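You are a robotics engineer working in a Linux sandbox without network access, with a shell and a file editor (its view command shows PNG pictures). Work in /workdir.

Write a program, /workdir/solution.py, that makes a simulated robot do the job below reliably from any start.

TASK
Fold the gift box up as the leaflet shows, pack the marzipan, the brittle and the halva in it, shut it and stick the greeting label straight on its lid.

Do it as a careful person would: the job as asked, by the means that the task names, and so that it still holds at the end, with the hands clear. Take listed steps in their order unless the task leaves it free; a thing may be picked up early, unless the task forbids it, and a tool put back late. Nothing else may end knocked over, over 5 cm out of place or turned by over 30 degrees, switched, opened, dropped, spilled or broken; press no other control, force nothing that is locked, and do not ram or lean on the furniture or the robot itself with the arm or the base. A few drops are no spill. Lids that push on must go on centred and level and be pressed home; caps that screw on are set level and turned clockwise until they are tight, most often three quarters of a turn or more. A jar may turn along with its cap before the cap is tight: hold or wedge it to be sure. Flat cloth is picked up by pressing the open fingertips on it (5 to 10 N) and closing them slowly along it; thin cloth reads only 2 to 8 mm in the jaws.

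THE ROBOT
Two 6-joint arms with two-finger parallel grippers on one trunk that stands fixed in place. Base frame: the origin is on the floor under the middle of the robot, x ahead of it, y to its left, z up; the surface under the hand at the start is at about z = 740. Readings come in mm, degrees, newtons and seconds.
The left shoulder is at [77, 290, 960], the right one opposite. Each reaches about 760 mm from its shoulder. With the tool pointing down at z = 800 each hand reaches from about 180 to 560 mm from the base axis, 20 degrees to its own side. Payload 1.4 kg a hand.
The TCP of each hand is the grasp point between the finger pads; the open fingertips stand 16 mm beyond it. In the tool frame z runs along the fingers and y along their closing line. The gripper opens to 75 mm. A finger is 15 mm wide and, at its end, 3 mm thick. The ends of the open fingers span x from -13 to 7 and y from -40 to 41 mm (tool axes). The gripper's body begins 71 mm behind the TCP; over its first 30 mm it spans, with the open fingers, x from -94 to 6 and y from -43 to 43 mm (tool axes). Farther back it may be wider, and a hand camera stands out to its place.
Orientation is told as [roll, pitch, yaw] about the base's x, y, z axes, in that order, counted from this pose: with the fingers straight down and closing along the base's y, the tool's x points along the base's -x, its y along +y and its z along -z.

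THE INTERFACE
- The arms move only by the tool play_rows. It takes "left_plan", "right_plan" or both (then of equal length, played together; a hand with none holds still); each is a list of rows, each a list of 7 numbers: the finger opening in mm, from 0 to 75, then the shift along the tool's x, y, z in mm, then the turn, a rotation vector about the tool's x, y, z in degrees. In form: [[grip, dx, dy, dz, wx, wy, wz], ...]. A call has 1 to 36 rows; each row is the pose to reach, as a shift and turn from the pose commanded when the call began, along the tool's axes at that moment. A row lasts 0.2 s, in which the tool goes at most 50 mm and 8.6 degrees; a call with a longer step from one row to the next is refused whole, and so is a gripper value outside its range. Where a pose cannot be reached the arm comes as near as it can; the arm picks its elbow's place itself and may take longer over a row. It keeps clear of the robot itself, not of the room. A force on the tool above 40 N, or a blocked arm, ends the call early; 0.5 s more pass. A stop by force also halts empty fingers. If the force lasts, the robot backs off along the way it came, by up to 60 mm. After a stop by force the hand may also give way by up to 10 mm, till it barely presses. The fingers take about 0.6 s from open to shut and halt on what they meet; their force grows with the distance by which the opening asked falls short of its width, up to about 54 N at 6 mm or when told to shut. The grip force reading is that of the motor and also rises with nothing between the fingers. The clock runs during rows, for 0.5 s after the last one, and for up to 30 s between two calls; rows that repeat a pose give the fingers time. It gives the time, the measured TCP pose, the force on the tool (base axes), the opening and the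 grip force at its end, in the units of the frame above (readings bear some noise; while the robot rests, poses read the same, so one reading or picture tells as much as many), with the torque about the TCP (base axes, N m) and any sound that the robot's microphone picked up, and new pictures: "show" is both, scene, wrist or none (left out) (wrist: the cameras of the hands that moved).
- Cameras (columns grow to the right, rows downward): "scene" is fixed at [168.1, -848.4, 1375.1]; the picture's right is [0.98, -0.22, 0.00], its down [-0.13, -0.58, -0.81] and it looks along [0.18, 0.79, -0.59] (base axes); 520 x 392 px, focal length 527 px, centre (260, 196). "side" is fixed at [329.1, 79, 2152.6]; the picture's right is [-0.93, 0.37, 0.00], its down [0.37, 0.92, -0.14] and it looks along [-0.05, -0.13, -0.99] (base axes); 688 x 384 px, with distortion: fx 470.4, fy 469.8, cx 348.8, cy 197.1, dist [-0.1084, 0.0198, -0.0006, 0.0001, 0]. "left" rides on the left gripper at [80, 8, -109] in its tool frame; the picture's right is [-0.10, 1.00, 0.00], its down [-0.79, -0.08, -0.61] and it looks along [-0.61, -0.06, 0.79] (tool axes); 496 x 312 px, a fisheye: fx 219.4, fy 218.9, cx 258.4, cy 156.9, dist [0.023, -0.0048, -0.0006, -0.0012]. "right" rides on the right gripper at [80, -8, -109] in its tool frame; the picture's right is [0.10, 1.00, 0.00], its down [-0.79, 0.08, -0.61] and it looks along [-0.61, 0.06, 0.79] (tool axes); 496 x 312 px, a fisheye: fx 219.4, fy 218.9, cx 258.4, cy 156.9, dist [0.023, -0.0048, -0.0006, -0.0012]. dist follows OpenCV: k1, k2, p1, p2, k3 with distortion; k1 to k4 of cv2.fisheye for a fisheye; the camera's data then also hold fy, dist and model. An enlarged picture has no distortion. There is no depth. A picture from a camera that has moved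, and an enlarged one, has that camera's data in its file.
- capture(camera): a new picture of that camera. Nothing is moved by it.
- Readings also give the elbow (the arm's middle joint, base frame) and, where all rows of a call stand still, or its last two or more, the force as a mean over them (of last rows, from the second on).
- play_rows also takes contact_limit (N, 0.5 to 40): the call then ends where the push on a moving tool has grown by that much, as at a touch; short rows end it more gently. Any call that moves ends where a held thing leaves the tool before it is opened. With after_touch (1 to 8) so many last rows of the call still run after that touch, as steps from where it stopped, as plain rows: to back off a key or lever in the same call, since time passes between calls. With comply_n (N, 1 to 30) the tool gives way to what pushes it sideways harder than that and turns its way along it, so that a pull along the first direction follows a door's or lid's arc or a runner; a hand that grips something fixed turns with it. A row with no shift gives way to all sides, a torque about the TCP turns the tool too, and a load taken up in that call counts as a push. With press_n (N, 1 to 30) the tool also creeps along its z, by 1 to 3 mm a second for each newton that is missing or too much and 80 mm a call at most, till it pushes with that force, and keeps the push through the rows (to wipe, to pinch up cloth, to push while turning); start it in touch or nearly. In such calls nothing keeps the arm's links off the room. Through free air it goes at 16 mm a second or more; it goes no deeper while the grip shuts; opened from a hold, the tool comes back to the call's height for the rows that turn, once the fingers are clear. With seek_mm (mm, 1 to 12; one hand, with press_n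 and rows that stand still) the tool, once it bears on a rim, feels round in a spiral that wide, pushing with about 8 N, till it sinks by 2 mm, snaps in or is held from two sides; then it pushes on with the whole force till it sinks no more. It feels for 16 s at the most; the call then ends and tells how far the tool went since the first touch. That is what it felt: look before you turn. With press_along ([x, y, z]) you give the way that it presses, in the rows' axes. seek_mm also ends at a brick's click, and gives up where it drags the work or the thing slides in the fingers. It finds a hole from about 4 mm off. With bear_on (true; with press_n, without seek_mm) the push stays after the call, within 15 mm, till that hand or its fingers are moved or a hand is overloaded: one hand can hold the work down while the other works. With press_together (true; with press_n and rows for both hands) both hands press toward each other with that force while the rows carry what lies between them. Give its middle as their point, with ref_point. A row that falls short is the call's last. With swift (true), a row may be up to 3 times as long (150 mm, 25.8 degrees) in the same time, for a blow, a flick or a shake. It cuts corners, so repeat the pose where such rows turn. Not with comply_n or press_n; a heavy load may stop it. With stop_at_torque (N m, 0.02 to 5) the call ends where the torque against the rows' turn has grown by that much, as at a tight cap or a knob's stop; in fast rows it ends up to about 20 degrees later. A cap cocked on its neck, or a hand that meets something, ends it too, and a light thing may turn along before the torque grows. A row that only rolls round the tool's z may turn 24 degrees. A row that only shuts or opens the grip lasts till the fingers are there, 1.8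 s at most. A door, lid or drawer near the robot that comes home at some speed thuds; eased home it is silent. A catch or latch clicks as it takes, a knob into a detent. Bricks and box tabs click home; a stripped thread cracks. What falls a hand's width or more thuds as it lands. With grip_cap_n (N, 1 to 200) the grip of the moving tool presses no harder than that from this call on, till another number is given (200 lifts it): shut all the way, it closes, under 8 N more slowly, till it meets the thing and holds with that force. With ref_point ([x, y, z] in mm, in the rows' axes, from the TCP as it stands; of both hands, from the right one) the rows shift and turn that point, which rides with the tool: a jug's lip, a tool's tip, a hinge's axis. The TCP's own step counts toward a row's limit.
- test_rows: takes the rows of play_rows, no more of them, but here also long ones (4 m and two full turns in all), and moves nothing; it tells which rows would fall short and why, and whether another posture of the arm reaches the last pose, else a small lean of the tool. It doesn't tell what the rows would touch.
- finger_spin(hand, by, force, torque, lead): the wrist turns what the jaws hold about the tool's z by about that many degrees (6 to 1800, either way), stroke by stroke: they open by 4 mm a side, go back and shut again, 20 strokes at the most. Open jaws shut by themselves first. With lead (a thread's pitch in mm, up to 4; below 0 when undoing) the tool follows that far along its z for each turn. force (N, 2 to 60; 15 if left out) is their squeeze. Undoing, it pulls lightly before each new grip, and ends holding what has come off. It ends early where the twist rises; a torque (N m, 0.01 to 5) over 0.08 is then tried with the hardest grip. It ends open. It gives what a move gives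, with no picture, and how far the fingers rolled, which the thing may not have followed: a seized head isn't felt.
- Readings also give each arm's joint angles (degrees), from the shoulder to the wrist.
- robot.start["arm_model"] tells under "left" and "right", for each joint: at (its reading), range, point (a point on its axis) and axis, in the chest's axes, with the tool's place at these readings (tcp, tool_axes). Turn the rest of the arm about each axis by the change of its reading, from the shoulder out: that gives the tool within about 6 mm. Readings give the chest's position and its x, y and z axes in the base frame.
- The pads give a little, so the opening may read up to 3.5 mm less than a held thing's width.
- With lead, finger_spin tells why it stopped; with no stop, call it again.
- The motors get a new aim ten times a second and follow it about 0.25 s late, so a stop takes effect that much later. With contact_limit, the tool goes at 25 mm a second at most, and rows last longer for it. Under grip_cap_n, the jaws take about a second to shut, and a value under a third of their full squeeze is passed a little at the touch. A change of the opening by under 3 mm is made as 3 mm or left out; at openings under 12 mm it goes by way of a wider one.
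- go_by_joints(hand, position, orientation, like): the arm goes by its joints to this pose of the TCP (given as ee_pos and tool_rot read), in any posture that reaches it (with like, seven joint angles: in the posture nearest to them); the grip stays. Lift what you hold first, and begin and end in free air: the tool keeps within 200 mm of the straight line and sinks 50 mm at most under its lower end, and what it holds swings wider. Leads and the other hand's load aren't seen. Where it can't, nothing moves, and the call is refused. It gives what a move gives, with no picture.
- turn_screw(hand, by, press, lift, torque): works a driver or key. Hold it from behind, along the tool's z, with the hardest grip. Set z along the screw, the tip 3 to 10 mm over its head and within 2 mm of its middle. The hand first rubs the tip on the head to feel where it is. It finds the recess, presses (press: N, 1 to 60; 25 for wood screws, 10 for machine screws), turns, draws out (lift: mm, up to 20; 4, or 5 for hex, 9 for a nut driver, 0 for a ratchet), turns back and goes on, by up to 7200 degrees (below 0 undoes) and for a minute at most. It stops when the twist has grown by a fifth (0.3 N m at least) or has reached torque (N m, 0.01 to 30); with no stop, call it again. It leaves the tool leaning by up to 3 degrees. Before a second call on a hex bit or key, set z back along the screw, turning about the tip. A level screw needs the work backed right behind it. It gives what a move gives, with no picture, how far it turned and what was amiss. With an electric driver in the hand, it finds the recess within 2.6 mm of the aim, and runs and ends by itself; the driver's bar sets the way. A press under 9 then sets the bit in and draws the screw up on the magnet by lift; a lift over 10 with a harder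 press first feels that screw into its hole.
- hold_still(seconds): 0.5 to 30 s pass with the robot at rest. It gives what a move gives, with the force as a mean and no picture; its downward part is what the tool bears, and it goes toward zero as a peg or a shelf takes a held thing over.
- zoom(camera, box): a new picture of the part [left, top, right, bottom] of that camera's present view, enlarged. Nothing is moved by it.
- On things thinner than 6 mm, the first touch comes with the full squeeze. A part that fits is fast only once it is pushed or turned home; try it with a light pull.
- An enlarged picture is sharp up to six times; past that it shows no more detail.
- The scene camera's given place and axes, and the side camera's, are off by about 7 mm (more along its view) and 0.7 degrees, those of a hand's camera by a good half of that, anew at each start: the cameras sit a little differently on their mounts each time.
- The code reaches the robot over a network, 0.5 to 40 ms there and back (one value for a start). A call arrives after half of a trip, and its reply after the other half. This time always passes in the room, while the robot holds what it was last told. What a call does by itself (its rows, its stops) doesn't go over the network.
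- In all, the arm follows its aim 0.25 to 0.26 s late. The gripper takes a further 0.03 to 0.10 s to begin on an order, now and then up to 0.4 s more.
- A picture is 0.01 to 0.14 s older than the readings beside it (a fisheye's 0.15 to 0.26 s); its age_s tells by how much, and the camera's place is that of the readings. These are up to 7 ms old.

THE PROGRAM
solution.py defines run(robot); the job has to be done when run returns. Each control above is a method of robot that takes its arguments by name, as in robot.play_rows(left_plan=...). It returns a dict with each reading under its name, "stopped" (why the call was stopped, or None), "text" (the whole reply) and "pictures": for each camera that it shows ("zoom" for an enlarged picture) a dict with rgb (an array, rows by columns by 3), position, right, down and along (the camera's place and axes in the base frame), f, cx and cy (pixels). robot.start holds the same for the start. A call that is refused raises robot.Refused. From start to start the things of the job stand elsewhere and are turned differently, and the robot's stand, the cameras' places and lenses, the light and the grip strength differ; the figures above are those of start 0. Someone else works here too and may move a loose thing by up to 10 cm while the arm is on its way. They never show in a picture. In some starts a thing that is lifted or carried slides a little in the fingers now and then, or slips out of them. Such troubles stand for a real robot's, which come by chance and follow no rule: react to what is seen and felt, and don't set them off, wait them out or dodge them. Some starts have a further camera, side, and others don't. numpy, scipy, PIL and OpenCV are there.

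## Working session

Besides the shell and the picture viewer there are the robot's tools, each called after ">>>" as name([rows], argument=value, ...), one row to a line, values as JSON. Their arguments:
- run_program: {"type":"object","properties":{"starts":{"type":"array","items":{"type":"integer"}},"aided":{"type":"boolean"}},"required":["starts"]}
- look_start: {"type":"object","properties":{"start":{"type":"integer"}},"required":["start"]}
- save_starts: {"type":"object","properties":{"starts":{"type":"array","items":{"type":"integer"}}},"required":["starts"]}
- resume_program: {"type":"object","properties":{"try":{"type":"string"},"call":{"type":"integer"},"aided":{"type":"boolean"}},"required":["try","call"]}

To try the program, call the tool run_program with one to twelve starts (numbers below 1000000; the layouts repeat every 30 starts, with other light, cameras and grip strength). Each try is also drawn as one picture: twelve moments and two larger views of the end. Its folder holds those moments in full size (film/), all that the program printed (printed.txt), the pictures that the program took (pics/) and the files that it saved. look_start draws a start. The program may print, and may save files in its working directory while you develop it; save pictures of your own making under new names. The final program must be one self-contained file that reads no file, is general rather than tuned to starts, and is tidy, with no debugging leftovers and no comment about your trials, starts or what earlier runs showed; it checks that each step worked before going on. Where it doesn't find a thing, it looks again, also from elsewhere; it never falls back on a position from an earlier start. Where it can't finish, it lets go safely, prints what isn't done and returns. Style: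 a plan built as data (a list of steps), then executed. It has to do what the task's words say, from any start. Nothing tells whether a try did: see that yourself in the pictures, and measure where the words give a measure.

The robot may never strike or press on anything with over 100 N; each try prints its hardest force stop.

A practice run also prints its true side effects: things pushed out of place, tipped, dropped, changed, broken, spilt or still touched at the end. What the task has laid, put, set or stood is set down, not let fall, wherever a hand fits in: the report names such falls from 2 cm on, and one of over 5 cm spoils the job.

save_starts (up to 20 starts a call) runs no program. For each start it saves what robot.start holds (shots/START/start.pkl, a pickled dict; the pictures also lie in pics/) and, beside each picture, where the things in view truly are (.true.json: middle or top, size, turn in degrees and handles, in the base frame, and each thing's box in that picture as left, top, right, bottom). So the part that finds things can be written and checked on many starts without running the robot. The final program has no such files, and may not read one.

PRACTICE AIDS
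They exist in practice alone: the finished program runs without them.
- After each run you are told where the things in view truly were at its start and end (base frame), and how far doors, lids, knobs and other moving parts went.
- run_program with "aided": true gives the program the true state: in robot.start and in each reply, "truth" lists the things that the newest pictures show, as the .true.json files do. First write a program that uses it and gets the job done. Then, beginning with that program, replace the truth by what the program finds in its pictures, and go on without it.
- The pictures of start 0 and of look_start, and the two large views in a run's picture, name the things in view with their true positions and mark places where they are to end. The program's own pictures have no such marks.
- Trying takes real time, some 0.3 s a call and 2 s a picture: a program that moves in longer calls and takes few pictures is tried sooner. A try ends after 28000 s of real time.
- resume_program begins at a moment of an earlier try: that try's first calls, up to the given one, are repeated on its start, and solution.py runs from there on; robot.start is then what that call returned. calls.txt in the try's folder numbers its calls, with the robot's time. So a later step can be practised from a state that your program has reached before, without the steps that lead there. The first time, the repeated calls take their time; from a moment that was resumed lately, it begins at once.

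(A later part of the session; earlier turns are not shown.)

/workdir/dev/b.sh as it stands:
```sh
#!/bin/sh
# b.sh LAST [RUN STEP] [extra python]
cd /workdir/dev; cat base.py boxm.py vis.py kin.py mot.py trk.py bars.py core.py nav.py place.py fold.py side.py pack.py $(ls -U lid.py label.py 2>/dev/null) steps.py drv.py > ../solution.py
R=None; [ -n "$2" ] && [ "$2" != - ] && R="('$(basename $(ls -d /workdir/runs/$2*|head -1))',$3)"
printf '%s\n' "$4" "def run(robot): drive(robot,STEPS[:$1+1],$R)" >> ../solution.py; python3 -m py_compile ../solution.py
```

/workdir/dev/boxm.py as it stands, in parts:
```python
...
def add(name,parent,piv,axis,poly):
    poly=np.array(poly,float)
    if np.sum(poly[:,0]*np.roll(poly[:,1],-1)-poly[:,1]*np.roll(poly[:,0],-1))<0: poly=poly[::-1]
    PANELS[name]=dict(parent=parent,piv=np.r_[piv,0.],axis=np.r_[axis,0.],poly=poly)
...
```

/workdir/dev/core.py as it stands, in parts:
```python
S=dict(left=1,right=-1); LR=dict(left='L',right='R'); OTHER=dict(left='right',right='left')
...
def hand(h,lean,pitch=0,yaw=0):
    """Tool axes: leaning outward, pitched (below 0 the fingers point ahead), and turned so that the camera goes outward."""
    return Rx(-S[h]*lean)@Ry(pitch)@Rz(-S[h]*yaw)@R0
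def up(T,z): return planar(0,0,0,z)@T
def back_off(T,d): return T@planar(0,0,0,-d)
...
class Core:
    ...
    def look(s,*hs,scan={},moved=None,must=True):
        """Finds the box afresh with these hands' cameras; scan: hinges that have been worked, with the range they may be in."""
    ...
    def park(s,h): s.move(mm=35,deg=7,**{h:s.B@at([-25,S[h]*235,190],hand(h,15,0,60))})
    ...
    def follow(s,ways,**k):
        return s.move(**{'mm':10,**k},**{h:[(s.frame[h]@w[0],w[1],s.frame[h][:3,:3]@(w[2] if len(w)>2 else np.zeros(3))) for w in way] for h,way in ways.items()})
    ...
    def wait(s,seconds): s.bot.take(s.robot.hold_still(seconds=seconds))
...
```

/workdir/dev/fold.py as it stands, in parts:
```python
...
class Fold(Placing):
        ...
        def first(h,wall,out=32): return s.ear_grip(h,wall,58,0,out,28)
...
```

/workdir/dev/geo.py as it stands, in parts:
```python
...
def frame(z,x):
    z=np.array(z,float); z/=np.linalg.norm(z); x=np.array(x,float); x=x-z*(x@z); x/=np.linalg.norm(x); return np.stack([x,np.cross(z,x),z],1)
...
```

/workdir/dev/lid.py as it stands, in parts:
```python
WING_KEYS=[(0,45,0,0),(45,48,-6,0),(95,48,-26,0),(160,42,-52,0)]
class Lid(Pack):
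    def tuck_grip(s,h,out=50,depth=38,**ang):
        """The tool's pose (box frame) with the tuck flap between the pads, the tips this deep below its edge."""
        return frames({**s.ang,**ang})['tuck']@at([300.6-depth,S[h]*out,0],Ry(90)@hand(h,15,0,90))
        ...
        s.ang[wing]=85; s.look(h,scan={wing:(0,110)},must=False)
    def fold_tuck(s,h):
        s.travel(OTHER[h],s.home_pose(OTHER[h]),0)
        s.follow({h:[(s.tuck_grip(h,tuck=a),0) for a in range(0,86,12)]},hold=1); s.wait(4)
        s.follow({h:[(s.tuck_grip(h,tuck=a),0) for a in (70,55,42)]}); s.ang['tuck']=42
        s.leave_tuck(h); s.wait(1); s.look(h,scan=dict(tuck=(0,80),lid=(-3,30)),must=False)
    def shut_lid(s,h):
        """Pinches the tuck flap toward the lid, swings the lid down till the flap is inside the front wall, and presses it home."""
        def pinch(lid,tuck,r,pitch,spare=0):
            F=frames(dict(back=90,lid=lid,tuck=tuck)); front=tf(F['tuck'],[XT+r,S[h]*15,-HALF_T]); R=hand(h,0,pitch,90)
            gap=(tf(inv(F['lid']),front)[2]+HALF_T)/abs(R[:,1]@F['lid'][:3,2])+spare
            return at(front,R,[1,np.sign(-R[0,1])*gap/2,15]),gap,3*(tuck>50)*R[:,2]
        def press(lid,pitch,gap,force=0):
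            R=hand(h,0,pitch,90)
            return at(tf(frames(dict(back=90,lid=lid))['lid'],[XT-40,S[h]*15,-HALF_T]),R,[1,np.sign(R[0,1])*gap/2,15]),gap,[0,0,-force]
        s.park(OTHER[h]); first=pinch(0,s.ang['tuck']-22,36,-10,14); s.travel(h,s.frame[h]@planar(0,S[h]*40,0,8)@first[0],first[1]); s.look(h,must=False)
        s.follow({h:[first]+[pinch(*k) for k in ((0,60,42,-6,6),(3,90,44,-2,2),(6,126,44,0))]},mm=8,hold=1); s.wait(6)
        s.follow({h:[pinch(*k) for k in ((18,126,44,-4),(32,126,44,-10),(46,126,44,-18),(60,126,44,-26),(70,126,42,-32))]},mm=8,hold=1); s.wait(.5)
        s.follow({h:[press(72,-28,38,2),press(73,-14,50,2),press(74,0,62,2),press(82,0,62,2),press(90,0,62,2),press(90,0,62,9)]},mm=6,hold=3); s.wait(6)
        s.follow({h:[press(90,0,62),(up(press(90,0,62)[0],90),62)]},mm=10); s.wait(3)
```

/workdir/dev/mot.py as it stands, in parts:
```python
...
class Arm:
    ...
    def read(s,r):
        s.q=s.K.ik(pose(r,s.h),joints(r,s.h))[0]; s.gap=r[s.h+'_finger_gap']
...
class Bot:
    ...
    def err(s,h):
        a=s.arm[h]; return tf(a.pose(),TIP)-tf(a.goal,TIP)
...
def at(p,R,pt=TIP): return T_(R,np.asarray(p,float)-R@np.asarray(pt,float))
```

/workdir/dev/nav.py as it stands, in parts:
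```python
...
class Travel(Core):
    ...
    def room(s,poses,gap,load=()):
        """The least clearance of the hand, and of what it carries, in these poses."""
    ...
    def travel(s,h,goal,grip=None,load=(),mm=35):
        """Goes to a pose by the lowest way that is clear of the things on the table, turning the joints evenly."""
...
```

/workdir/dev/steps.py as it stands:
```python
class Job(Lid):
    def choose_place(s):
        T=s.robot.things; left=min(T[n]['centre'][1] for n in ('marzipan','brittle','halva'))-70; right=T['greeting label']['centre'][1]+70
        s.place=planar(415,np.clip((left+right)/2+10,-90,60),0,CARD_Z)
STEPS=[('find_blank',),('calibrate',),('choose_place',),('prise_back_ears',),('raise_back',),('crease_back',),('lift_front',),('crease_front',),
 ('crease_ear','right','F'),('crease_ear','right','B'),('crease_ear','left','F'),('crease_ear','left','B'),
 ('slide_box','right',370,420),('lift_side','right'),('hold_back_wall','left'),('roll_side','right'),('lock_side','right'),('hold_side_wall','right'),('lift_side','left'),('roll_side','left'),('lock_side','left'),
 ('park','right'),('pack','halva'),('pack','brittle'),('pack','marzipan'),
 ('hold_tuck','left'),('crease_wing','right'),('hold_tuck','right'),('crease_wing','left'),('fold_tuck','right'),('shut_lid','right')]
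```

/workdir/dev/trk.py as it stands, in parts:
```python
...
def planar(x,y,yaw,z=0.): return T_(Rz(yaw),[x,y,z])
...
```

```bash
cd /workdir; cat dev/vis.py dev/kin.py dev/trk.py dev/dry.py dev/tchk.py dev/geo.py dev/sh2.py dev/vv.py
```

```text
def robust_fit(res,x,scale,steps=4,prior=None,eps=1e-2):
    """Gauss-Newton with Cauchy weights; prior: 1/sigma for each unknown"""
    x=np.array(x,float); P=np.zeros(len(x)) if prior is None else np.asarray(prior,float)**2
    for _ in range(steps):
        r=res(x); J=np.stack([(res(x+eps*e)-r)/eps for e in np.eye(len(x))],1)
        d=np.zeros(len(x))
        for _ in range(5):
            w=1/(1+((r+J@d)/scale)**2)/scale**2
            A=J.T@(J*w[:,None])+np.diag(P+1e-9); d=-np.linalg.solve(A,J.T@(w*r)+P*x)
        x=x+d
    return x,res(x),A
def peak(d,s):
    k=np.clip(np.argmax(d,1),1,d.shape[1]-2); a,b,c=np.take_along_axis(d,k[:,None]+[-1,0,1],1).T
    return s[k]+(s[1]-s[0])*np.clip(.5*(a-c)/np.minimum(a-2*b+c,-1e-6),-1,1),b
FINGER_BACK=[(6,3.3,11),(6,4.2,6),(6,5.3,0),(6,6.35,-6),(6,7.6,-12),(6,9.95,-18),(6,12.45,-24),(6,15,-30)]
FINGER_PAD=[(-9.7,.4,12),(-14.3,.4,7),(-19.8,.4,0),(-23.9,.4,-7),(-28.2,.4,-14)]
FINGER_END=[(6,1.5,14.8)]
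def finger_edges(gap):
    P=np.array(FINGER_BACK+FINGER_PAD+FINGER_END)+[0,gap/2,0]; D=np.array([(0,1,0)]*8+[(0,-1,0)]*5+[(0,0,1.)])
    return np.vstack([P,P*[1,-1,1]]),np.vstack([D,D*[1,-1,1]])
def fit_mount(pics,X,gap):
    p=pics[0]; img=cv2.GaussianBlur(np.mean([q['rgb'][...,1] for q in pics],0).astype(np.float32),(0,0),.6)
    P,D=finger_edges(gap); m=np.zeros(6)
    for reach in (14,8,5,3,2.5):
        u=project(p,P,X@delta(m)); n=project(p,P+D,X@delta(m))-u; n/=np.linalg.norm(n,axis=1)[:,None]
        s=np.arange(-reach-1,reach+1.1,.5); pr=np.log(sample(img,u[:,None]+s[None,:,None]*n[:,None])+20) if reach>4 else sample(img,u[:,None]+s[None,:,None]*n[:,None])
        t=u+peak(pr[:,4:]-pr[:,:-4],s[2:-2])[0][:,None]*n
        m,r,A=robust_fit(lambda m:((project(p,P,X@delta(m))-t)*n).sum(1),m,max(.4,reach/5),2,1/MOUNT_SPREAD)
    return m,A,np.median(np.abs(r))
MOUNT_SPREAD=np.array([2.5,2.5,4.5,.3,.3,.3])
JOINTS=(0,1,3,4,5,6)
class Kin:
    def __init__(s,m,chest=960.):
        s.at=np.array(m['at'])[list(JOINTS)]; s.rng=np.array(m['range'])[list(JOINTS)]
        s.pt=np.array(m['point'])[list(JOINTS)]+[0,0,chest]; s.ax=np.array(m['axis'])[list(JOINTS)]
        s.ax/=np.linalg.norm(s.ax,axis=1)[:,None]
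        u,_,v=np.linalg.svd(np.array(m['tool_axes']).T)
        s.T0=T_(u@v,np.array(m['tcp'])+[0,0,chest])
    def chain(s,q):
        T=np.eye(4); pts=[]; axs=[]
        for p,a,d in zip(s.pt,s.ax,np.radians(q-s.at)):
            pts.append(T[:3,:3]@p+T[:3,3]); axs.append(T[:3,:3]@a)
            R=cv2.Rodrigues(a*d)[0]; T=T@T_(R,p-R@p)
        return T@s.T0,np.array(pts),np.array(axs)
    def fk(s,q): return s.chain(q)[0]
    def jac(s,q):
        T,p,a=s.chain(q)
        return T,np.vstack([np.radians(np.cross(a,T[:3,3]-p)).T,a.T])
    def ik(s,G,q,n=30,spare=0):
        """The joints for a pose, and what is missed (mm, degrees). At the end of its reach the tool tilts rather than falls short."""
        q=np.array(q,float); w=np.array([1,1,1,.6,.6,.6]); low,high=s.rng[:,0]+spare*np.array([1,1,6,1,1,1]),s.rng[:,1]-spare
        for _ in range(n):
            T,J=s.jac(q); e=np.r_[G[:3,3]-T[:3,3],np.degrees(cv2.Rodrigues(G[:3,:3]@T[:3,:3].T)[0][:,0])]; J=J*w[:,None]
            for _ in range(3):
                d=np.linalg.solve(J.T@J+.02*np.eye(6),J.T@(e*w)); stuck=((q<=low)&(d<0))|((q>=high)&(d>0))
                if not stuck.any(): break
                J[:,stuck]=0
            q=np.clip(q+d*min(1,12/max(1e-9,np.abs(d).max())),low,high)
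            if np.abs(d).max()<.005: break
        return q,np.linalg.norm(e[:3])+np.linalg.norm(e[3:])/4
def joints(r,h): return np.array(r[h+'_joint angles'])[list(JOINTS)]
NAMES=list(PANELS)
HULL={n:cv2.convexHull(p['poly'].astype(np.float32),clockwise=False)[:,0].astype(float) for n,p in PANELS.items()}
def half_planes(poly):
    d=np.roll(poly,-1,0)-poly; n=np.c_[d[:,1],-d[:,0]]/np.linalg.norm(d,axis=1)[:,None]
    return n,(n*poly).sum(1)
SIDES={n:half_planes(p) for n,p in HULL.items()}
def outside(name,P):
    n,c=SIDES[name]; return (P[...,:2]@n.T-c).max(-1)
def rims(step=3.):
    rows=[]
    for k,(name,p) in enumerate(PANELS.items()):
        for a,b in zip(p['poly'],np.roll(p['poly'],-1,0)):
            L=np.linalg.norm(b-a)
            if L<6: continue
            d=(b-a)/L; n=np.array([d[1],-d[0]])
            for t in np.linspace(2.5,L-2.5,max(1,int(L/step))):
                q=a+d*t
                if abs(q[1])>227 and 19<abs(q[0])<45: continue
                joint=[max(k,j) for j,o in enumerate(NAMES) if (PANELS[o]['parent']==name or p['parent']==o) and outside(o,q+n)<0]
                rows.append([*q,0,*n,0,k,joint[0] if joint else -1])
    rows=np.array(rows); return rows[:,:3],rows[:,3:6],rows[:,6].astype(int),rows[:,7].astype(int)
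RIM,RIM_OUT,RIM_PANEL,RIM_HINGE=rims()
def stack(B,ang):
    F=frames(ang); return B@np.array([F[n] for n in NAMES])
def carry(F,P,k): return np.einsum('nij,nj->ni',F[k,:3,:3],P)+F[k,:3,3]
def first_hit(F,eye,P,own):
    """how far along each ray from the eye through P (1 at P) it first meets a panel other than its own"""
    best=np.full(len(P),np.inf)
    for k,name in enumerate(NAMES):
        o=(eye-F[k,:3,3])@F[k,:3,:3]; d=(P-eye)@F[k,:3,:3]
        t=(np.sign(o[2])*HALF_T-o[2])/np.where(np.abs(d[:,2])<1e-9,1e-9,d[:,2])
        best=np.where((t>0)&(t<best)&(own!=k)&(outside(name,o+t[:,None]*d)<0),t,best)
    return best
def corners(a,b): return np.array(np.meshgrid(*zip(a,b))).reshape(3,-1).T.astype(float)
def hand_parts(gap):
    plate=np.array([(6,0,16),(-5,0,16),(6,3.5,16),(6,8,-12),(-35,0,-15),(6,24,-50),(-55,0,-30),(6,0,-66)])
    root=np.array([(6,0,-30),(-55,0,-30),(-94,0,-43),(-94,0,-66),(6,24,-66),(6,24,-50),(-94,8,-66)])
    fingers=[(part+[0,gap/2,0])*[1,s,1] for part in (plate,root) for s in (1,-1)]
    return fingers+[corners((-94,-43,-90),(6,43,-66)),corners((-76,-32,-260),(-12,32,-90)),corners((76,-20,-135),(104,20,-107))]
def hand_mask(p,C,hands):
    mask=np.zeros(p['rgb'].shape[:2],np.uint8)
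    for T,gap,own in hands:
        for part in hand_parts(gap)[:5 if own else 7]:
            P=tf(T,np.vstack([part,(part[:,None]+part[None]).reshape(-1,3)/2])); d=P-C[:3,3]
            P=P[d@C[:3,2]>.1*np.linalg.norm(d,axis=1)]
            if len(P)>2:
                hull=cv2.convexHull(project(p,P,C).astype(np.int32)); cv2.fillConvexPoly(mask,hull,1); cv2.polylines(mask,[hull],True,1,7 if own else 17)
    return mask
class View:
    """A picture, prepared for finding the card in it. error: spread of the camera's place about pivot (mm, degrees)."""
    def __init__(s,p,C,hands=(),pivot=None,error=(4,1.2)):
        s.p,s.C,s.eye=p,C,C[:3,3]
        s.pivot=T_(np.eye(3),s.eye if pivot is None else pivot); s.error=np.repeat(error,3).astype(float)
        a=s.smooth=cv2.GaussianBlur(p["rgb"].astype(np.float32),(0,0),.8)
        s.green=np.log((a[...,1]+6)/(a[...,0]+6)); s.diff=a[...,1]-a[...,0]; s.light=np.log(a[...,1]+10)
        rows,cols=np.indices(a.shape[:2])
        s.free=1.-hand_mask(p,C,hands).astype(np.float32)
        if p.get('model')=='fisheye': s.free[np.hypot(cols-p['cx'],rows-p['cy'])>236]=0
    def px(s,P): return project(s.p,P,s.C)
    def shift(s,x): return s.pivot@delta(x)@inv(s.pivot)
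    def edges(s,F,ang,which=None):
        """The rim points that should show: place on the panel, panel, pixel, outward normal, and whether card lies beyond."""
        fold=np.array([ang.get(n,0.) for n in NAMES]+[0])[RIM_HINGE]
        use=(RIM_HINGE<0)|(fold>30)
        if which is not None: use&=np.isin(RIM_PANEL,which)
        k,N,fold,cut=RIM_PANEL[use],RIM_OUT[use],fold[use],RIM_HINGE[use]<0
        side=np.sign(np.einsum('nj,nj->n',s.eye-F[k,:3,3],F[k,:3,2]))
        L=RIM[use]+side[:,None]*[0,0,HALF_T]-N*(np.where(side>0,1.1,-.5)*HALF_T*np.tan(np.radians(np.minimum(fold,140))/2))[:,None]
        P=carry(F,L,k); u=s.px(P); far=np.linalg.norm(P-s.eye,axis=1)
        t=s.px(carry(F,L+np.cross([0,0,1],N),k))-u; n=np.c_[t[:,1],-t[:,0]]/(np.linalg.norm(t,axis=1)[:,None]+1e-9)
        scale=((s.px(carry(F,L+N,k))-u)*n).sum(1); n*=np.sign(scale)[:,None]; scale=np.abs(scale)
        band=((s.px(carry(F,L-side[:,None]*[0,0,2*HALF_T],k))-u)*n).sum(1)
        ok=(scale>.12)&((P-s.eye)@s.C[:3,2]>.2*far)&(sample(s.free,u[:,None])[:,0]>.99)&((1-first_hit(F,s.eye,P,k))*far<2.5)
        beyond=first_hit(F,s.eye,carry(F,L+N*(3/np.maximum(scale,.3))[:,None],k),k)
        card=np.isfinite(beyond)&~(cut&(band>1.2))
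        ok&=~(card&cut&((beyond-1)*far<6))
        return L[ok],k[ok],u[ok],n[ok],card[ok]
    def response(s,u,n,card,reach):
        """How much each place along the normals looks like the card's edge."""
        t=np.arange(-reach-2,reach+2.1,.5); pts=u[:,None]+t[None,:,None]*n[:,None]
        g,l,free,d=(sample(m,pts) for m in (s.green,s.light,s.free,s.diff))
        colour=np.clip((g[:,:-8]-.08)/.1,0,1)*np.clip((g[:,:-8]-np.minimum(g[:,6:-2],g[:,8:])-.06)/.12,0,1)
        colour*=np.clip((d[:,2:-6]-d[:,6:-2])/np.maximum(d[:,:-8],3),0,None)
        shade=np.clip((np.minimum(g[:,:-8],g[:,8:])-.08)/.1,0,1)*np.abs(l[:,2:-6]-l[:,6:-2])*2.5
        return t[4:-4],np.nan_to_num(np.where(card[:,None],np.maximum(colour,shade),colour)*free[:,:-8]*free[:,8:])
    def score(s,F,ang,which=None,reach=2):
        """Rim points that lie on an edge count for the model, the others against it."""
        L,k,u,n,card=s.edges(F,ang,which)
        if len(u)==0: return 0.
        t,r=s.response(u,n,card,reach)
        return float(((np.minimum(r/.4,1)*np.exp(-.5*(t/reach)**2)).max(1)-np.where(card,.2,.4)).sum())
def family(name):
    ks=[]
    for k,n in enumerate(NAMES):
        if n==name or (PANELS[n]['parent'] and NAMES.index(PANELS[n]['parent']) in ks): ks.append(k)
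    return ks
def planar(x,y,yaw,z=0.): return T_(Rz(yaw),[x,y,z])
class Fit:
    """The box's pose and hinge angles, and for each view the shift by which that camera sees it displaced."""
    def __init__(s,views,B,ang):
        s.views,s.B,s.ang=views,B,dict(ang); s.shifts=[np.eye(4)]*len(views); s.errors=np.zeros((len(views),6))
        s.count=0; s.share=0.; s.sigma={}; s.seen={}
    def score(s,ang=None,which=None,reach=2):
        ang=ang or s.ang; F=stack(s.B,ang)
        return sum(v.score(E@F,ang,which,reach) for v,E in zip(s.views,s.shifts))
    def scan(s,name,low,high):
        """Tries a hinge over its range and keeps the angle that the pictures bear out best."""
        tries=np.arange(low,high+1,3.)
        scores=[s.score({**s.ang,name:a},family(name),3)-.02*abs(a-s.ang.get(name,0)) for a in tries]
        s.ang[name]=tries[np.argmax(scores)]
    def refine(s,spread,moved=(10,10,3),reaches=(14,8,5,3,2.5)):
        """Moves the model onto the edges in view. spread: how far off each hinge may be; moved: likewise the box."""
        free=list(spread); m=3+6*len(s.views); B,ang=s.B,s.ang
        x=np.r_[np.zeros(3),s.errors.ravel(),np.zeros(len(free))]
        prior=1/np.concatenate([moved,*[v.error for v in s.views],[spread[n] for n in free]])
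        def state(x): return B@planar(*x[:3]),{**ang,**{n:ang.get(n,0.)+d for n,d in zip(free,x[m:])}},[v.shift(e) for v,e in zip(s.views,x[3:m].reshape(-1,6))]
        for reach in reaches:
            s.B,s.ang,s.shifts=state(x); F=stack(s.B,s.ang); found=[]; tally=[]
            for v,E in zip(s.views,s.shifts):
                L,k,u,n,card=v.edges(E@F,s.ang); off=top=np.zeros(0)
                if len(u):
                    t,r=v.response(u,n,card,reach); off,top=peak(r*np.exp(-.5*(t/reach)**2),t)
                ok=top>.12; found.append((L[ok],k[ok],(u+off[:,None]*n)[ok],n[ok],np.where(card,.6,1)[ok]))
                tally.append(np.c_[k,card,ok&(np.abs(off)<1.3)])
            if sum(len(f[0]) for f in found)<20: return s
            def misses(x):
                B,ang,shifts=state(x); F=stack(B,ang)
                return np.concatenate([((v.px(carry(E@F,L,k))-goal)*n).sum(1)*w for v,E,(L,k,goal,n,w) in zip(s.views,shifts,found)])
            x,_,A=robust_fit(misses,x,max(.6,reach/4),2,prior*2)
        s.B,s.ang,s.shifts=state(x); s.errors=x[3:m].reshape(-1,6); k,card,good=np.vstack(tally).T
        s.count=int(good.sum()); s.share=good[card==0].sum()/max(1,(card==0).sum())
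        s.sigma=dict(zip(free,2*np.sqrt(np.diag(np.linalg.inv(A)))[m:])); s.seen={n:int(good[k==j].sum()) for j,n in enumerate(NAMES)}
        return s
    def sound(s): return s.count>60 and s.share>.62
def inner_points(step=22.):
    P,k=[],[]
    for j,name in enumerate(NAMES):
        low,high=HULL[name].min(0)+7,HULL[name].max(0)-7
        grid=np.array([(x,y,0) for x in np.linspace(low[0],high[0],int((high[0]-low[0])/step)+2) for y in np.linspace(low[1],high[1],int(max(0,high[1]-low[1])/step)+2)])
        grid=grid[outside(name,grid)<-5]; P.append(grid); k+=[j]*len(grid)
    return np.vstack(P),np.array(k)
INNER,INNER_PANEL=inner_points()
def search(views,B,ang,shift,turn,keep=4):
    """The poses within shift (mm) and turn (degrees) of B at which the model covers the most green, best first."""
    F=stack(np.eye(4),ang); cut=np.flatnonzero(RIM_HINGE<0)[::5]
    inner=carry(F,INNER,INNER_PANEL); ring=carry(F,RIM[cut]+16*RIM_OUT[cut],RIM_PANEL[cut])
    steps=np.arange(-shift,shift+1,12.); grid=np.array([(x,y,0) for x in steps for y in steps]); turns=np.arange(-turn,turn+1,5.)
    total=np.zeros((len(turns),len(grid)))
    for v in views:
        clear=ring[np.isinf(first_hit(F,tf(inv(B),v.eye),ring,-1))]; P=np.vstack([inner,clear])
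        weight=np.r_[np.ones(len(inner)),-.7*np.ones(len(clear))]; evidence=cv2.blur(np.clip(v.green/.2,-1,1)*v.free,(5,5))
        for j,a in enumerate(turns):
            W=tf(B@planar(0,0,a),P)+grid[:,None]; ahead=(W-v.eye)@v.C[:3,2]>10
            total[j]+=(np.nan_to_num(sample(evidence,v.px(W)))*ahead)@weight
    out=[]
    for _ in range(keep):
        j,i=np.unravel_index(np.argmax(total),total.shape); out.append(planar(*grid[i,:2],0)@B@planar(0,0,turns[j]))
        total[np.ix_(np.abs(turns-turns[j])<8,np.linalg.norm(grid-grid[i],axis=1)<20)]=-np.inf
    return out
"""dry run of solution.py (a resumed build) on an ideal robot; leaves a trail in runs/dry"""
import os,sys,collections
os.makedirs('/workdir/runs/dry',exist_ok=True); os.chdir('/workdir/runs/dry'); exec(open('/workdir/solution.py').read())
class Mock:
    class Refused(Exception): pass
    start={}
    def __getattr__(s,n): return lambda **k: collections.defaultdict(float,stopped=None)
def take(s,r):
    s.r=r; return r
_play=Bot.play
def play(s,ways,**k):
    r=_play(s,ways,**k)
    for h in ways: a=s.arm[h]; a.q=a.qc-a.load-a.dead*a.lag()*.7; a.gap=max(a.grip,3)
    return r
Bot.take=take; Bot.play=play
Dev.spot=lambda *a:0; fit_block=lambda v,n,T,*a:(T,1,1); Dev.look=Dev.view=Dev.peek=Dev.expect=Dev.wait=lambda *a,**k:None
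TRACE=None; exec(os.environ.get('X','')); run(Mock())
exec(open('/workdir/dev/geo.py').read())
import os
run=sorted(glob.glob('/workdir/runs/*'),key=os.path.getmtime)[-1] if sys.argv[1]=='-' else glob.glob(f'/workdir/runs/{sys.argv[1]}*')[0]
trail=pickle.load(open(run+'/trail.pkl','rb')); lim=float(os.environ.get('L',5)); out={}; last={}; Q={}
for step,h,B,T,g,ang,E,n,(To,go) in trail:
    if len(sys.argv)>2 and not any(step.startswith(a) for a in sys.argv[2:]): continue
    if h in last and np.abs(last[h]-T).max()<.01: continue
    last[h]=T; Q[h]=reach(h,T,Q.get(h))[0]; pp=parts(h,T,g,Q[h]); tip=tf(inv(E)@T,TIP)
    far={k:(P[np.linalg.norm(P-tf(T,TIP),axis=1)>g/2+32] if k[0]=='f' else P) for k,P in pp.items()}
    c=clear(far,E,ang,lim=lim)
    if np.linalg.norm(T[:3,3]-To[:3,3])<220:
        d=hh(pp,parts(h,To,go))
        if d[0]<16: c['HH']=d[0]
    for k,v in c.items():
        key=(step,h[0],k.replace('f+','f').replace('f-','f'))
        if key not in out or v<out[key][0]: out[key]=(v,n,tip)
cur=None
for (step,h,k),(v,n,tip) in out.items():
    if step!=cur: print('\n'+step,end=': '); cur=step
    print(f"{h} {k}={v}@{n}({','.join(str(int(x)) for x in tip)})",end='; ')
exec(open('/workdir/dev/lib.py').read())
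_d,_=shot(7); KIN={h:Kin(_d['arm_model'][h]) for h in H}; SG=dict(left=1,right=-1)
def _plate():
    zs=np.array([15,11,6,0,-7,-15,-22,-30,-40,-50,-60]); xe=np.interp(-zs,[-15,-6,15,30,40,43,60],[-4,-14,-35,-55,-75,-94,-94]); th=np.interp(-zs,[-15,0,12,30,50,60],[3,5.3,7.6,15,24,24]); o=[]
    for z,x0,t in zip(zs,xe,th):
        for x in np.linspace(x0,6,max(2,int((6-x0)/9)+1)):
            o+=[(x,0,z),(x,max(3,t*np.interp(x,[x0,6],[.25,1])),z)]
    return np.array(o)
PL=_plate()
def _box(a,b,s=12):
    g=np.meshgrid(*[np.linspace(p,q,max(2,int((q-p)/s)+1)) for p,q in zip(a,b)],indexing='ij'); P=np.stack(g,-1).reshape(-1,3)
    return P[((P==a)|(P==b)).any(1)]
RAIL=_box([-94,-43,-90],[6,43,-66]); MOTOR=np.array([(-44.5+29*np.cos(a),29*np.sin(a),z) for a in np.arange(0,6.2,.5) for z in np.arange(-195,-89,15)])
CAM=np.vstack([_box([76,-20,-135],[104,20,-107]),np.linspace([-15,0,-130],[80,0,-122],9)])
_S=np.random.RandomState(0).randn(40,3); _S/=np.linalg.norm(_S,axis=1)[:,None]
def parts(h,T,gap,q=None):
    o={'f+':tf(T,PL+[0,gap/2,0]),'f-':tf(T,(PL+[0,gap/2,0])*[1,-1,1]),'rail':tf(T,RAIL),'motor':tf(T,MOTOR),'cam':tf(T,CAM)}
    if q is not None:
        _,p,a=KIN[h].chain(q)
        o['wrist']=np.vstack([c+33*_S for c in (p[4],p[4]-20*a[4],p[3],(p[3]+p[4])/2)])
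        o['arm']=np.vstack([c+30*_S for c in np.linspace(p[3],p[2],6)])
    return o
def reach(h,T,q=None):
    K=KIN[h]; q,e=K.ik(T,[30,50,60,60,90,30] if q is None else q,60)
    return q,e,np.minimum(q-K.rng[:,0],K.rng[:,1]-q)[2:].min()
def pdist(P,poly):
    a=poly; d=np.roll(poly,-1,0)-a; r=P[:,None,:2]-a
    t=np.clip((r*d).sum(2)/(d*d).sum(1),0,1); e=np.linalg.norm(r-t[...,None]*d,axis=2).min(1)
    ins=((d[:,0]*r[...,1]-d[:,1]*r[...,0])>=-1e-6).all(1)
    return np.hypot(np.where(ins,0,e),P[:,2])-1.5
def clear(pp,B,ang,skip=(),lim=12):
    F=frames(ang); o={}
    for k,P in pp.items():
        o[k,'table']=P[:,2].min()-740
        for n in PANELS:
            o[k,n]=pdist(tf(inv(B@F[n]),P),HULL[n]).min()
    return {f'{k}/{n}':round(v) for (k,n),v in o.items() if v<lim and not any(n.startswith(s) and k[0]=='f' for s in skip)}
def hh(p1,p2):
    from scipy.spatial import cKDTree
    return min((round(cKDTree(a).query(b)[0].min()),k,n) for k,a in p1.items() for n,b in p2.items())
def BX(x,y=0,yaw=0): return T_(Rz(yaw),[x,y,741.5])
def frame(z,x):
    z=np.array(z,float); z/=np.linalg.norm(z); x=np.array(x,float); x=x-z*(x@z); x/=np.linalg.norm(x); return np.stack([x,np.cross(z,x),z],1)
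def fingers(gap): return np.vstack([PL+[0,gap/2,0],(PL+[0,gap/2,0])*[1,-1,1]])
def dense(gap):
    zs=np.linspace(15,-50,27); xe=np.interp(-zs,[-15,-6,15,30,40,43,60],[-4,-14,-35,-55,-75,-94,-94]); th=np.interp(-zs,[-15,0,12,30,50,60],[3,5.3,7.6,15,24,24])
    P=np.vstack([np.c_[xe,0*zs+3,zs],np.c_[0*zs+6,th,zs],np.c_[xe,0*zs,zs],np.c_[0*zs+6,0*zs,zs]])+[0,gap/2,0]
    return np.vstack([P,P*[1,-1,1]])
def touch(F,poly,R,spot,gap=0,side=-1):
    """tool pose with the tip over `spot` of the panel and the fingers just touching its face"""
    T=at([*spot,0],F[:3,:3].T@R); P=tf(T,dense(gap)); ins=pdist(P*[1,1,0],poly)<-1
    T[2,3]+=side*(1.5-(P[ins,2]*side).min()); return F@T
def hand(h,lean,pitch,yaw): return Rx(-SG[h]*lean)@Ry(pitch)@Rz(-SG[h]*yaw)@R0
exec(open('/workdir/dev/lib.py').read())
import os
def getrun(a): return sorted(glob.glob('/workdir/runs/*'),key=os.path.getmtime)[-1] if a=='-' else glob.glob(f'/workdir/runs/{a}*')[0]
def views_of(e): return [View(p,C,[(*e['hands'][h],h==c) for h in H],pv[:3,3],er[[0,3]]) for c,(p,C,pv,er) in zip(e['hs'],e['views'])]
if __name__=='__main__':
    log,peeks=pickle.load(open(getrun(sys.argv[1])+'/log.pkl','rb')); ims=[]; W=int(os.environ.get('W',400))
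    for a in sys.argv[2:]:
        if a[0]=='p':
            for i in (eval(f'[{a[1:]}]') if a[1:] else range(len(peeks))): ims.append((f'p{i} {peeks[i][0]}',(255*(peeks[i][1]/255.)**.7).astype(np.uint8)))
        else:
            for i in eval(f'[{a}]'):
                e=log[i]
                for v,E in zip(views_of(e),e['shifts']): ims.append((f"{i} {e['step']}",draw_edges(v,E@e['B'],e['ang'],max(1,W/496))))
    out=[]
    for n,a in ims:
        a=cv2.resize(a,(W,int(a.shape[0]*W/a.shape[1])),interpolation=cv2.INTER_AREA); cv2.putText(a,n,(3,14),0,.5,(255,255,0),1,cv2.LINE_AA); out.append(a)
    save('a.png',tile(out,min(len(out),int(os.environ.get('N',4)))))
exec(open('/workdir/dev/sh2.py').read().split("if __name__")[0])
V=pickle.load(open(getrun(sys.argv[1])+'/views.pkl','rb')); W=int(os.environ.get('W',400))
ims=[cv2.putText(cv2.resize(V[i][2]['rgb'],(W,W*V[i][2]['rgb'].shape[0]//V[i][2]['rgb'].shape[1]),interpolation=cv2.INTER_AREA),f'{i} {V[i][0]}',(3,14),0,.5,(255,255,0),1,cv2.LINE_AA) for i in (eval(f'[{sys.argv[2]}]') if len(sys.argv)>2 else range(len(V)))]
save('a.png',tile(ims,min(len(ims),int(os.environ.get('N',4)))))
```

```bash
cd /workdir; python3 - <<'E'
import json,glob
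f=sorted(glob.glob('shots/7/pics/*scene*.true.json'))[0]
d=json.load(open(f))
d=d if isinstance(d,list) else d.get('things',d)
for t in d: print({k:v for k,v in t.items() if k!='box'})
E
cat runs/084*/printed.txt | tail -40; ls runs/084*
```

```text
{'name': 'gift box', 'centre': [317.0, -31.0, 741.0], 'size': [196.0, 123.0, 3.0], 'yaw': -97.0, 'tilt': 0, 'foot_top_z': [740.0, 743.0]}
{'name': 'marzipan', 'centre': [570.0, 432.0, 757.0], 'size': [100.0, 32.0, 18.0], 'yaw': 165.0, 'tilt': 0, 'foot_top_z': [748.0, 766.0]}
{'name': 'gift box inside', 'top': [321.0, -31.0, 743.0], 'size': [152.0, 96.0], 'yaw': -97.0}
{'name': 'brittle', 'centre': [555.0, 351.0, 756.0], 'size': [75.0, 42.0, 17.0], 'yaw': 169.0, 'tilt': 0, 'foot_top_z': [748.0, 765.0]}
{'name': 'halva', 'centre': [539.0, 271.0, 757.0], 'size': [60.0, 46.0, 18.0], 'yaw': 173.0, 'tilt': 0, 'foot_top_z': [748.0, 766.0]}
{'name': 'greeting label', 'centre': [469.0, -362.0, 815.0], 'size': [60.0, 85.0, 0.0], 'yaw': -106.0, 'tilt': 0, 'foot_top_z': [814.0, 816.0]}
{'name': 'gift box front wall', 'centre': [225.0, -19.0, 741.0], 'moves': 'turns', 'axis': [0.13, 0.99, 0.0], 'pivot': [256.0, -23.0, 741.0], 'now': 0.0, 'shut_open': [90.0, 0.0]}
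{'name': 'gift box right front ear', 'centre': [211.0, -140.0, 741.0], 'handles': [[212.0, -163.0, 741.0]], 'moves': 'turns', 'axis': [-0.99, 0.13, 0.0], 'pivot': [212.0, -113.0, 741.0], 'now': -0.0, 'shut_open': [90.0, 0.0]}
{'name': 'gift box right outer wall', 'centre': [301.0, -160.0, 741.0], 'moves': 'turns', 'axis': [-0.99, 0.13, 0.0], 'pivot': [305.0, -128.0, 741.0], 'now': 0.0, 'shut_open': [90.0, 0.0]}
{'name': 'gift box right wall top', 'centre': [296.0, -194.0, 741.0], 'moves': 'turns', 'axis': [-0.99, 0.13, 0.0], 'pivot': [297.0, -191.0, 741.0], 'now': 0.0, 'shut_open': [90.0, 0.0]}
{'name': 'gift box back wall', 'centre': [410.0, -43.0, 741.0], 'moves': 'turns', 'axis': [-0.13, -0.99, 0.0], 'pivot': [378.0, -39.0, 741.0], 'now': -0.0, 'shut_open': [90.0, 0.0]}
{'name': 'gift box right back ear', 'centre': [393.0, -164.0, 741.0], 'handles': [[386.0, -185.0, 741.0]], 'moves': 'turns', 'axis': [-0.99, 0.13, 0.0], 'pivot': [398.0, -137.0, 741.0], 'now': 0.0, 'shut_open': [90.0, 0.0]}
{'name': 'gift box left front ear', 'centre': [242.0, 102.0, 741.0], 'handles': [[249.0, 124.0, 741.0]], 'moves': 'turns', 'axis': [0.99, -0.13, 0.0], 'pivot': [237.0, 75.0, 741.0], 'now': -0.0, 'shut_open': [90.0, 0.0]}
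{'name': 'gift box right inner wall', 'centre': [292.0, -228.0, 741.0], 'handles': [[289.0, -251.0, 741.0]], 'moves': 'turns', 'axis': [-0.99, 0.13, 0.0], 'pivot': [296.0, -197.0, 741.0], 'now': 0.0, 'shut_open': [90.0, 0.0]}
{'name': 'gift box left outer wall', 'centre': [334.0, 98.0, 741.0], 'moves': 'turns', 'axis': [0.99, -0.13, 0.0], 'pivot': [330.0, 67.0, 741.0], 'now': 0.0, 'shut_open': [90.0, 0.0]}
{'name': 'gift box left wall top', 'centre': [339.0, 133.0, 741.0], 'moves': 'turns', 'axis': [0.99, -0.13, 0.0], 'pivot': [338.0, 129.0, 741.0], 'now': 0.0, 'shut_open': [90.0, 0.0]}
  look#0 r 453 0.79 d0,-5,-0 topL=84(93) innerR=88(95)
unreachable right [443.   -4.5 980.5] [-11.3   0.3  93.6] [ 44.3  50.2  33.5  84.5  97.8 -50.7] 1.0783946512316416
    0 377,10,4,0  lid=1 tuck=36 68,-13,218 e2,2,-0
unreachable right [437.4  -4.9 976.2] [-9.9  0.3 93.6] [ 44.5  49.8  35.1  84.5  96.9 -50.3] 1.0494780794201768
    1 377,10,4,0  lid=9 tuck=48 47,-15,195 e-1,-0,-11
    2 377,10,4,0  lid=18 tuck=65 27,-14,179 e-8,1,-2
    3 377,10,4,0  lid=19 tuck=97 23,-14,165 e-12,1,12
   held 377,10,4  lid=19 tuck=99 wingL=101 wingR=98 e-2,1,-1 e-12,-0,11
    0 377,10,4,0  lid=28 tuck=115 2,-15,139 e-15,-0,-4
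    1 381,10,5,0  lid=41 tuck=110 -11,-16,123 e-11,-1,-4
    2 386,9,6,0  lid=56 tuck=106 -20,-18,103 e-9,-3,-6
    3 394,12,5,0  lid=61 tuck=102 -18,-16,94 e-0,-1,5
    4 396,12,5,0  lid=72 tuck=102 -20,-15,77 e1,0,2
   held 396,12,5  lid=72 tuck=102 wingL=101 wingR=98 e-3,1,-1 e1,0,2
    0 395,11,5,0  lid=76 tuck=100 -30,-15,74 e0,-0,-5
    1 395,11,5,0  lid=77 tuck=100 -37,-14,77 e2,1,-4
    2 395,11,5,0  lid=77 tuck=100 -42,-15,81 e4,-0,-4
    3 395,11,5,0  lid=80 tuck=98 -42,-14,77 e6,1,3
    4 395,11,5,0  lid=80 tuck=98 -43,-14,76 e6,1,12
    5 395,11,5,0  lid=81 tuck=98 -43,-14,74 e6,1,10
   held 395,11,5  lid=83 tuck=96 wingL=114 wingR=98 e-4,1,-1 e6,2,7
    0 395,11,5,0  lid=83 tuck=96 -43,-14,72 e6,1,8
    1 395,11,5,0  lid=83 tuck=96 -49,-17,149 e-0,-2,-5
   held 395,11,5  lid=83 tuck=96 wingL=114 wingR=98 e-4,2,-1 e-1,-3,-3
30 shut_lid right @ 578 395,11,5,0 EARFL=90 EARBL=89 EARBR=90 back=91 earFR=90 front=89 innerL=87 innerR=96 lid=83 outerL=90 outerR=90 topL=92 topR=84 tuck=96 wingL=114 wingR=98
calls.txt
film
film.png
log.pkl
pics
printed.txt
solution.py
state30.pkl
trail.pkl
views.pkl
```

```bash
cd /workdir; python3 - <<'E'
import re
p='dev/lid.py'; t=open(p).read()
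t=t.replace("(160,42,-52,0)","(144,42,-46,0)")
a=t.index("    def fold_tuck"); b=t.index("    def shut_lid")
t=t[:a]+'''    def pin_box(s,h):
        """Presses the box on the table by the top of a side wall, clear of the lid."""
        T=at([-44,S[h]*96.5,65.5],hand(h,22,-15)); s.travel(h,s.frame[h]@up(back_off(T,40),10),0); s.look(h)
        s.follow({h:[(up(T,10),0),(T,0),(T,0,[0,0,-10])]},mm=8,hold=1); s.holding.add(h); print(s.bot.err(h))
    def fold_tuck(s,h):
        """Turns the tuck flap well past square, with the lid leaning back to leave the hand room."""
        def grip(lid,tuck): return s.tuck_grip(h,lid=lid,tuck=tuck),0,[.014*tuck,0,0]
        s.follow({h:[grip(-.27*a,a) for a in range(0,121,12)]},hold=1); s.wait(4)
        s.follow({h:[grip(*k)[:2] for k in ((-22,100),(-10,80),(3,64))]}); s.ang.update(lid=0,tuck=64); s.holding.remove(h)
        s.follow({h:[(s.tuck_grip(h),30)]*3+[(s.tuck_grip(h,60,-40),30)]},mm=20,kw=dict(grip_cap_n=200)); s.wait(.5)
'''+t[b:]
t=t.replace("s.park(OTHER[h]); first=pinch(0,s.ang['tuck']-22,36,-10,14); s.travel(h,s.frame[h]@planar(0,S[h]*40,0,8)@first[0],first[1]); s.look(h,must=False)",
 "first=pinch(3,s.ang['tuck']-20,44,-10,14); s.travel(h,s.frame[h]@planar(0,S[h]*40,0,8)@first[0],first[1]); s.look(h,must=False)")
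t=t.replace("((0,60,42,-6,6),(3,90,44,-2,2),(6,126,44,0))]},mm=8,hold=1); s.wait(6)","((6,70,44,-6,6),(12,95,45,-2,2),(20,122,45,0))]},mm=8,hold=1); s.wait(1)")
t=t.replace("((18,126,44,-4),(32,126,44,-10),(46,126,44,-18),(60,126,44,-26),(70,126,42,-32))","((32,122,45,-6),(46,122,45,-17),(58,122,44,-28),(70,120,38,-34))")
open(p,'w').write(t)
p='dev/steps.py'; t=open(p).read()
t=t.replace("('fold_tuck','right')","('pin_box','left'),('fold_tuck','right')"); open(p,'w').write(t)
E
dev/b.sh 31 080 24 "WATCH=('lid','tuck','wingL','wingR'); TSTEP='31'; TRACE=(1,'lid','tuck','wingL','wingR'); WPEEK=dict(cam='scene',size=150,at=(0,0,100))"; python3 dev/dry.py | cut -c1-150 | grep -v '^2[5-9]\|^3'; L=8 python3 dev/tchk.py dry
```

```text
[-1.6  0.7 -2.9]

25hold_tuck: l f/tuck=-2@436(62,50,200); 
26crease_wing: r f/wingR=1@438(35,-117,141); 
28crease_wing: l f/wingL=1@446(35,117,141); 
30fold_tuck: r f/tuck=-1@450(64,-50,200); r f/lid=-1@450(99,-50,173); 
31shut_lid: r f/tuck=-1@454(15,-15,154); r rail/tuck=-1@455(-3,-15,121); r HH=6@455(-15,-15,102); 
```

```bash
cd /workdir; sed -i 's/S\[h\]\*15,-HALF_T/S[h]*32,-HALF_T/g' dev/lid.py; dev/b.sh 31 080 24 "WATCH=('lid','tuck','wingL','wingR'); TSTEP='31'; TRACE=(1,'lid','tuck','wingL','wingR'); WPEEK=dict(cam='scene',size=150,at=(0,0,100))"; python3 dev/dry.py | cut -c1-150 | grep -v '^2[5-9]\|^3'; L=8 python3 dev/tchk.py dry 31 29; grep -n . runs/080*/calls.txt | tail -2
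```

```text
[-1.6  0.7 -2.9]

31shut_lid: r f/tuck=-1@454(15,-32,154); r rail/tuck=-1@455(-3,-32,121); 432:432 651.5 s play_rows
433:433 651.6 s capture
```

>>> resume_program(try="080_start7", call=433, aided=true)

```text
start 7: the program ran to its end; ended at 801 s after 125 calls; force stops 0; side effects: eid box left side is still touched; picture: runs/085_start7/film.png
truly, at the start (base frame, mm): gift box middle [317.0, -31.0, 741.0], turned -97.0 degrees; marzipan middle [570.0, 432.0, 757.0], turned 165.0 degrees; gift box inside top [321.0, -31.0, 743.0], turned -97.0 degrees; brittle middle [555.0, 351.0, 756.0], turned 169.0 degrees; halva middle [539.0, 271.0, 757.0], turned 173.0 degrees; greeting label middle [469.0, -362.0, 815.0], turned -106.0 degrees; gift box front wall middle [225.0, -19.0, 741.0], turned to 0.0 degrees (shut 90.0, open 0.0); gift box right front ear middle [211.0, -140.0, 741.0], turned to -0.0 degrees (shut 90.0, open 0.0); gift box right outer wall middle [301.0, -160.0, 741.0], turned to 0.0 degrees (shut 90.0, open 0.0); gift box right wall top middle [296.0, -194.0, 741.0], turned to 0.0 degrees (shut 90.0, open 0.0); gift box back wall middle [410.0, -43.0, 741.0], turned to -0.0 degrees (shut 90.0, open 0.0); gift box right back ear middle [393.0, -164.0, 741.0], turned to 0.0 degrees (shut 90.0, open 0.0); gift box left front ear middle [242.0, 102.0, 741.0], turned to -0.0 degrees (shut 90.0, open 0.0); gift box right inner wall middle [292.0, -228.0, 741.0], turned to 0.0 degrees (shut 90.0, open 0.0); gift box left outer wall middle [334.0, 98.0, 741.0], turned to 0.0 degrees (shut 90.0, open 0.0); gift box left wall top middle [339.0, 133.0, 741.0], turned to 0.0 degrees (shut 90.0, open 0.0)
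truly, at the end (base frame, mm): gift box middle [365.0, 4.0, 741.0], turned -87.0 degrees; marzipan middle [362.0, 7.0, 752.0], turned -178.0 degrees; gift box inside top [369.0, 4.0, 743.0], turned -87.0 degrees; brittle middle [365.0, -47.0, 752.0], turned -179.0 degrees; halva middle [355.0, 58.0, 752.0], turned -178.0 degrees; greeting label middle [469.0, -362.0, 815.0], turned -106.0 degrees; gift box left wall top middle [360.0, 98.0, 804.0], turned to 93.1 degrees (shut 90.0, open 0.0); gift box left outer wall middle [360.0, 102.0, 773.0], turned to 90.4 degrees (shut 90.0, open 0.0); gift box left inner wall middle [360.0, 95.0, 773.0], turned to 86.2 degrees (shut 90.0, open 0.0); gift box left back ear middle [394.0, 100.0, 772.0], turned to 90.0 degrees (shut 90.0, open 0.0); gift box left lid wing middle [411.0, 95.0, 869.0], turned to 86.4 degrees (shut 90.0, open 0.0); gift box front wall middle [303.0, 1.0, 773.0], turned to 89.3 degrees (shut 90.0, open 0.0); gift box tuck flap middle [424.0, 7.0, 935.0], turned to 73.1 degrees (shut 90.0, open 0.0); gift box right lid wing middle [420.0, -82.0, 869.0], turned to 86.5 degrees (shut 90.0, open 0.0); gift box right wall top middle [370.0, -91.0, 805.0], turned to 83.8 degrees (shut 90.0, open 0.0); gift box lid middle [438.0, 8.0, 863.0], turned to -9.9 degrees (shut 90.0, open 0.0)
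truly, parts that move: gift box front wall turns from 90 (shut) to 0 (open) degrees: 0 at the start, 0 to 89.6 on the way, 89.3 at the end; gift box right front ear turns from 90 (shut) to 0 (open) degrees: -0 at the start, -0 to 89.5 on the way, 89.5 at the end; gift box right outer wall turns from 90 (shut) to 0 (open) degrees: 0 at the start, 0 to 89.6 on the way, 89.6 at the end; gift box right wall top turns from 90 (shut) to 0 (open) degrees: 0 at the start, 0 to 84.6 on the way, 83.8 at the end; gift box back wall turns from 90 (shut) to 0 (open) degrees: -0 at the start, -0 to 91.2 on the way, 90.9 at the end; gift box right back ear turns from 90 (shut) to 0 (open) degrees: 0 at the start, 0 to 0 on the way, 0 at the end; gift box left front ear turns from 90 (shut) to 0 (open) degrees: -0 at the start, -0 to 90 on the way, 90 at the end; gift box right inner wall turns from 90 (shut) to 0 (open) degrees: 0 at the start, 0 to 95.5 on the way, 95.5 at the end
ERL=85 EARFL=90 EARBL=90 EARFR=90 EARBR=90 back=90 innerL=86 innerR=95 outerR=90 topL=93 topR=85 wingR=87
  look#3 r 387 0.71 d7,-4,-1 topL=84(93) innerR=88(95)
27 hold_tuck right @ 453 363,8,2,0 FRONT=91 EARFL=90 EARBL=89 OUTERR=90 EARFR=90 EARBR=91 back=90 innerL=86 innerR=95 outerL=90 topL=93 topR=84 wingR=87
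  look#4 l 555 0.83 d9,-5,-0 topL=84(93) innerR=88(95)
   held 363,6,2  lid=-0 tuck=0 wingL=146 wingR=87 e0,0,-1 e-1,-4,-2
  look#5 l 469 0.87 d4,-2,1 topL=84(93)
28 crease_wing left @ 462 363,6,2,0 FRONT=91 EARFL=90 OUTERR=86 INNERR=88 EARFR=90 EARBR=91 back=90 earBL=90 innerL=86 outerL=90 topL=93 topR=84 wingL=86 wingR=87
  look#6 l 494 0.80 d6,-3,0 topL=84(93)
[-3.9  5.1 -2.9]
29 pin_box left @ 465 363,6,2,0 EARFL=90 OUTERR=84 TOPR=84 INNERR=88 EARFR=90 EARBR=91 back=90 earBL=90 front=90 innerL=86 outerL=90 topL=93 wingL=86 wingR=87
   held 364,6,3  lid=-25 tuck=117 wingL=86 wingR=87 e-4,5,-3 e1,-4,-1
   held 365,5,3  lid=-7 tuck=66 wingL=86 wingR=86 e-3,4,-3 e-0,-0,0
30 fold_tuck right @ 476 365,5,3,0 EARFL=90 OUTERR=84 INNERR=88 EARFR=90 EARBR=91 back=91 earBL=90 front=90 innerL=86 lid=-7 outerL=90 topL=93 topR=84 tuck=66 wingL=86 wingR=86
  look#7 r 406 0.70 d5,-2,-1 topL=84(93) lid=0(-7)
    0 365,5,3,0  lid=-7 tuck=66 wingL=86 wingR=86 45,-34,216 e-1,-2,-1
    1 365,5,3,0  lid=-7 tuck=72 wingL=86 wingR=86 30,-32,190 e-0,-0,-5
    2 365,5,3,0  lid=-6 tuck=120 wingL=86 wingR=86 27,-32,174 e9,0,6
    3 365,5,3,0  lid=-11 tuck=130 wingL=86 wingR=86 5,-33,131 e-9,-1,-9
   held 365,5,3  lid=-11 tuck=130 wingL=86 wingR=86 e-3,4,-3 e-9,-1,-10
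    0 365,5,3,0  lid=-13 tuck=104 wingL=86 wingR=86 -8,-35,114 e-8,-3,-12
    1 365,5,3,0  lid=-10 wingR=86 -18,-36,96 e-5,-4,-12
    2 365,4,3,0  wingL=86 wingR=86 -25,-36,81 e-4,-4,-11
    3 365,4,3,0  wingL=86 -29,-36,69 e-2,-4,-8
   held 365,4,3  wingL=86 e-3,4,-3 e-1,-4,-8
    0 365,4,3,0  wingL=86 -38,-36,71 e-8,-4,-8
    1 365,4,3,0  wingL=86 -45,-35,73 e-7,-3,-8
    2 365,4,3,0  wingL=86 -51,-33,79 e-5,-1,-6
    3 365,4,3,0  wingL=86 -51,-36,67 e-3,-4,-7
    4 365,4,3,0  wingL=86 -52,-34,56 e-3,-2,-7
    5 365,4,3,0   -51,-31,55 e-2,1,-9
   held 365,4,3   e-3,3,-3 e-3,1,-9
    0 365,4,3,0   -53,-34,58 e-4,-2,-6
    1 365,4,3,0  tuck=73 wingL=86 wingR=86 -49,-33,150 e-0,-1,-4
   held 365,4,3  tuck=73 wingL=86 wingR=86 e-3,3,-3 e-1,-3,-3
31 shut_lid right @ 558 365,4,3,0 BACK=87 OUTERR=81 INNERR=88 EARFR=90 EARBR=91 earBL=90 earFL=90 front=89 innerL=86 outerL=90 topL=93 topR=84 tuck=73 wingL=86 wingR=86
```

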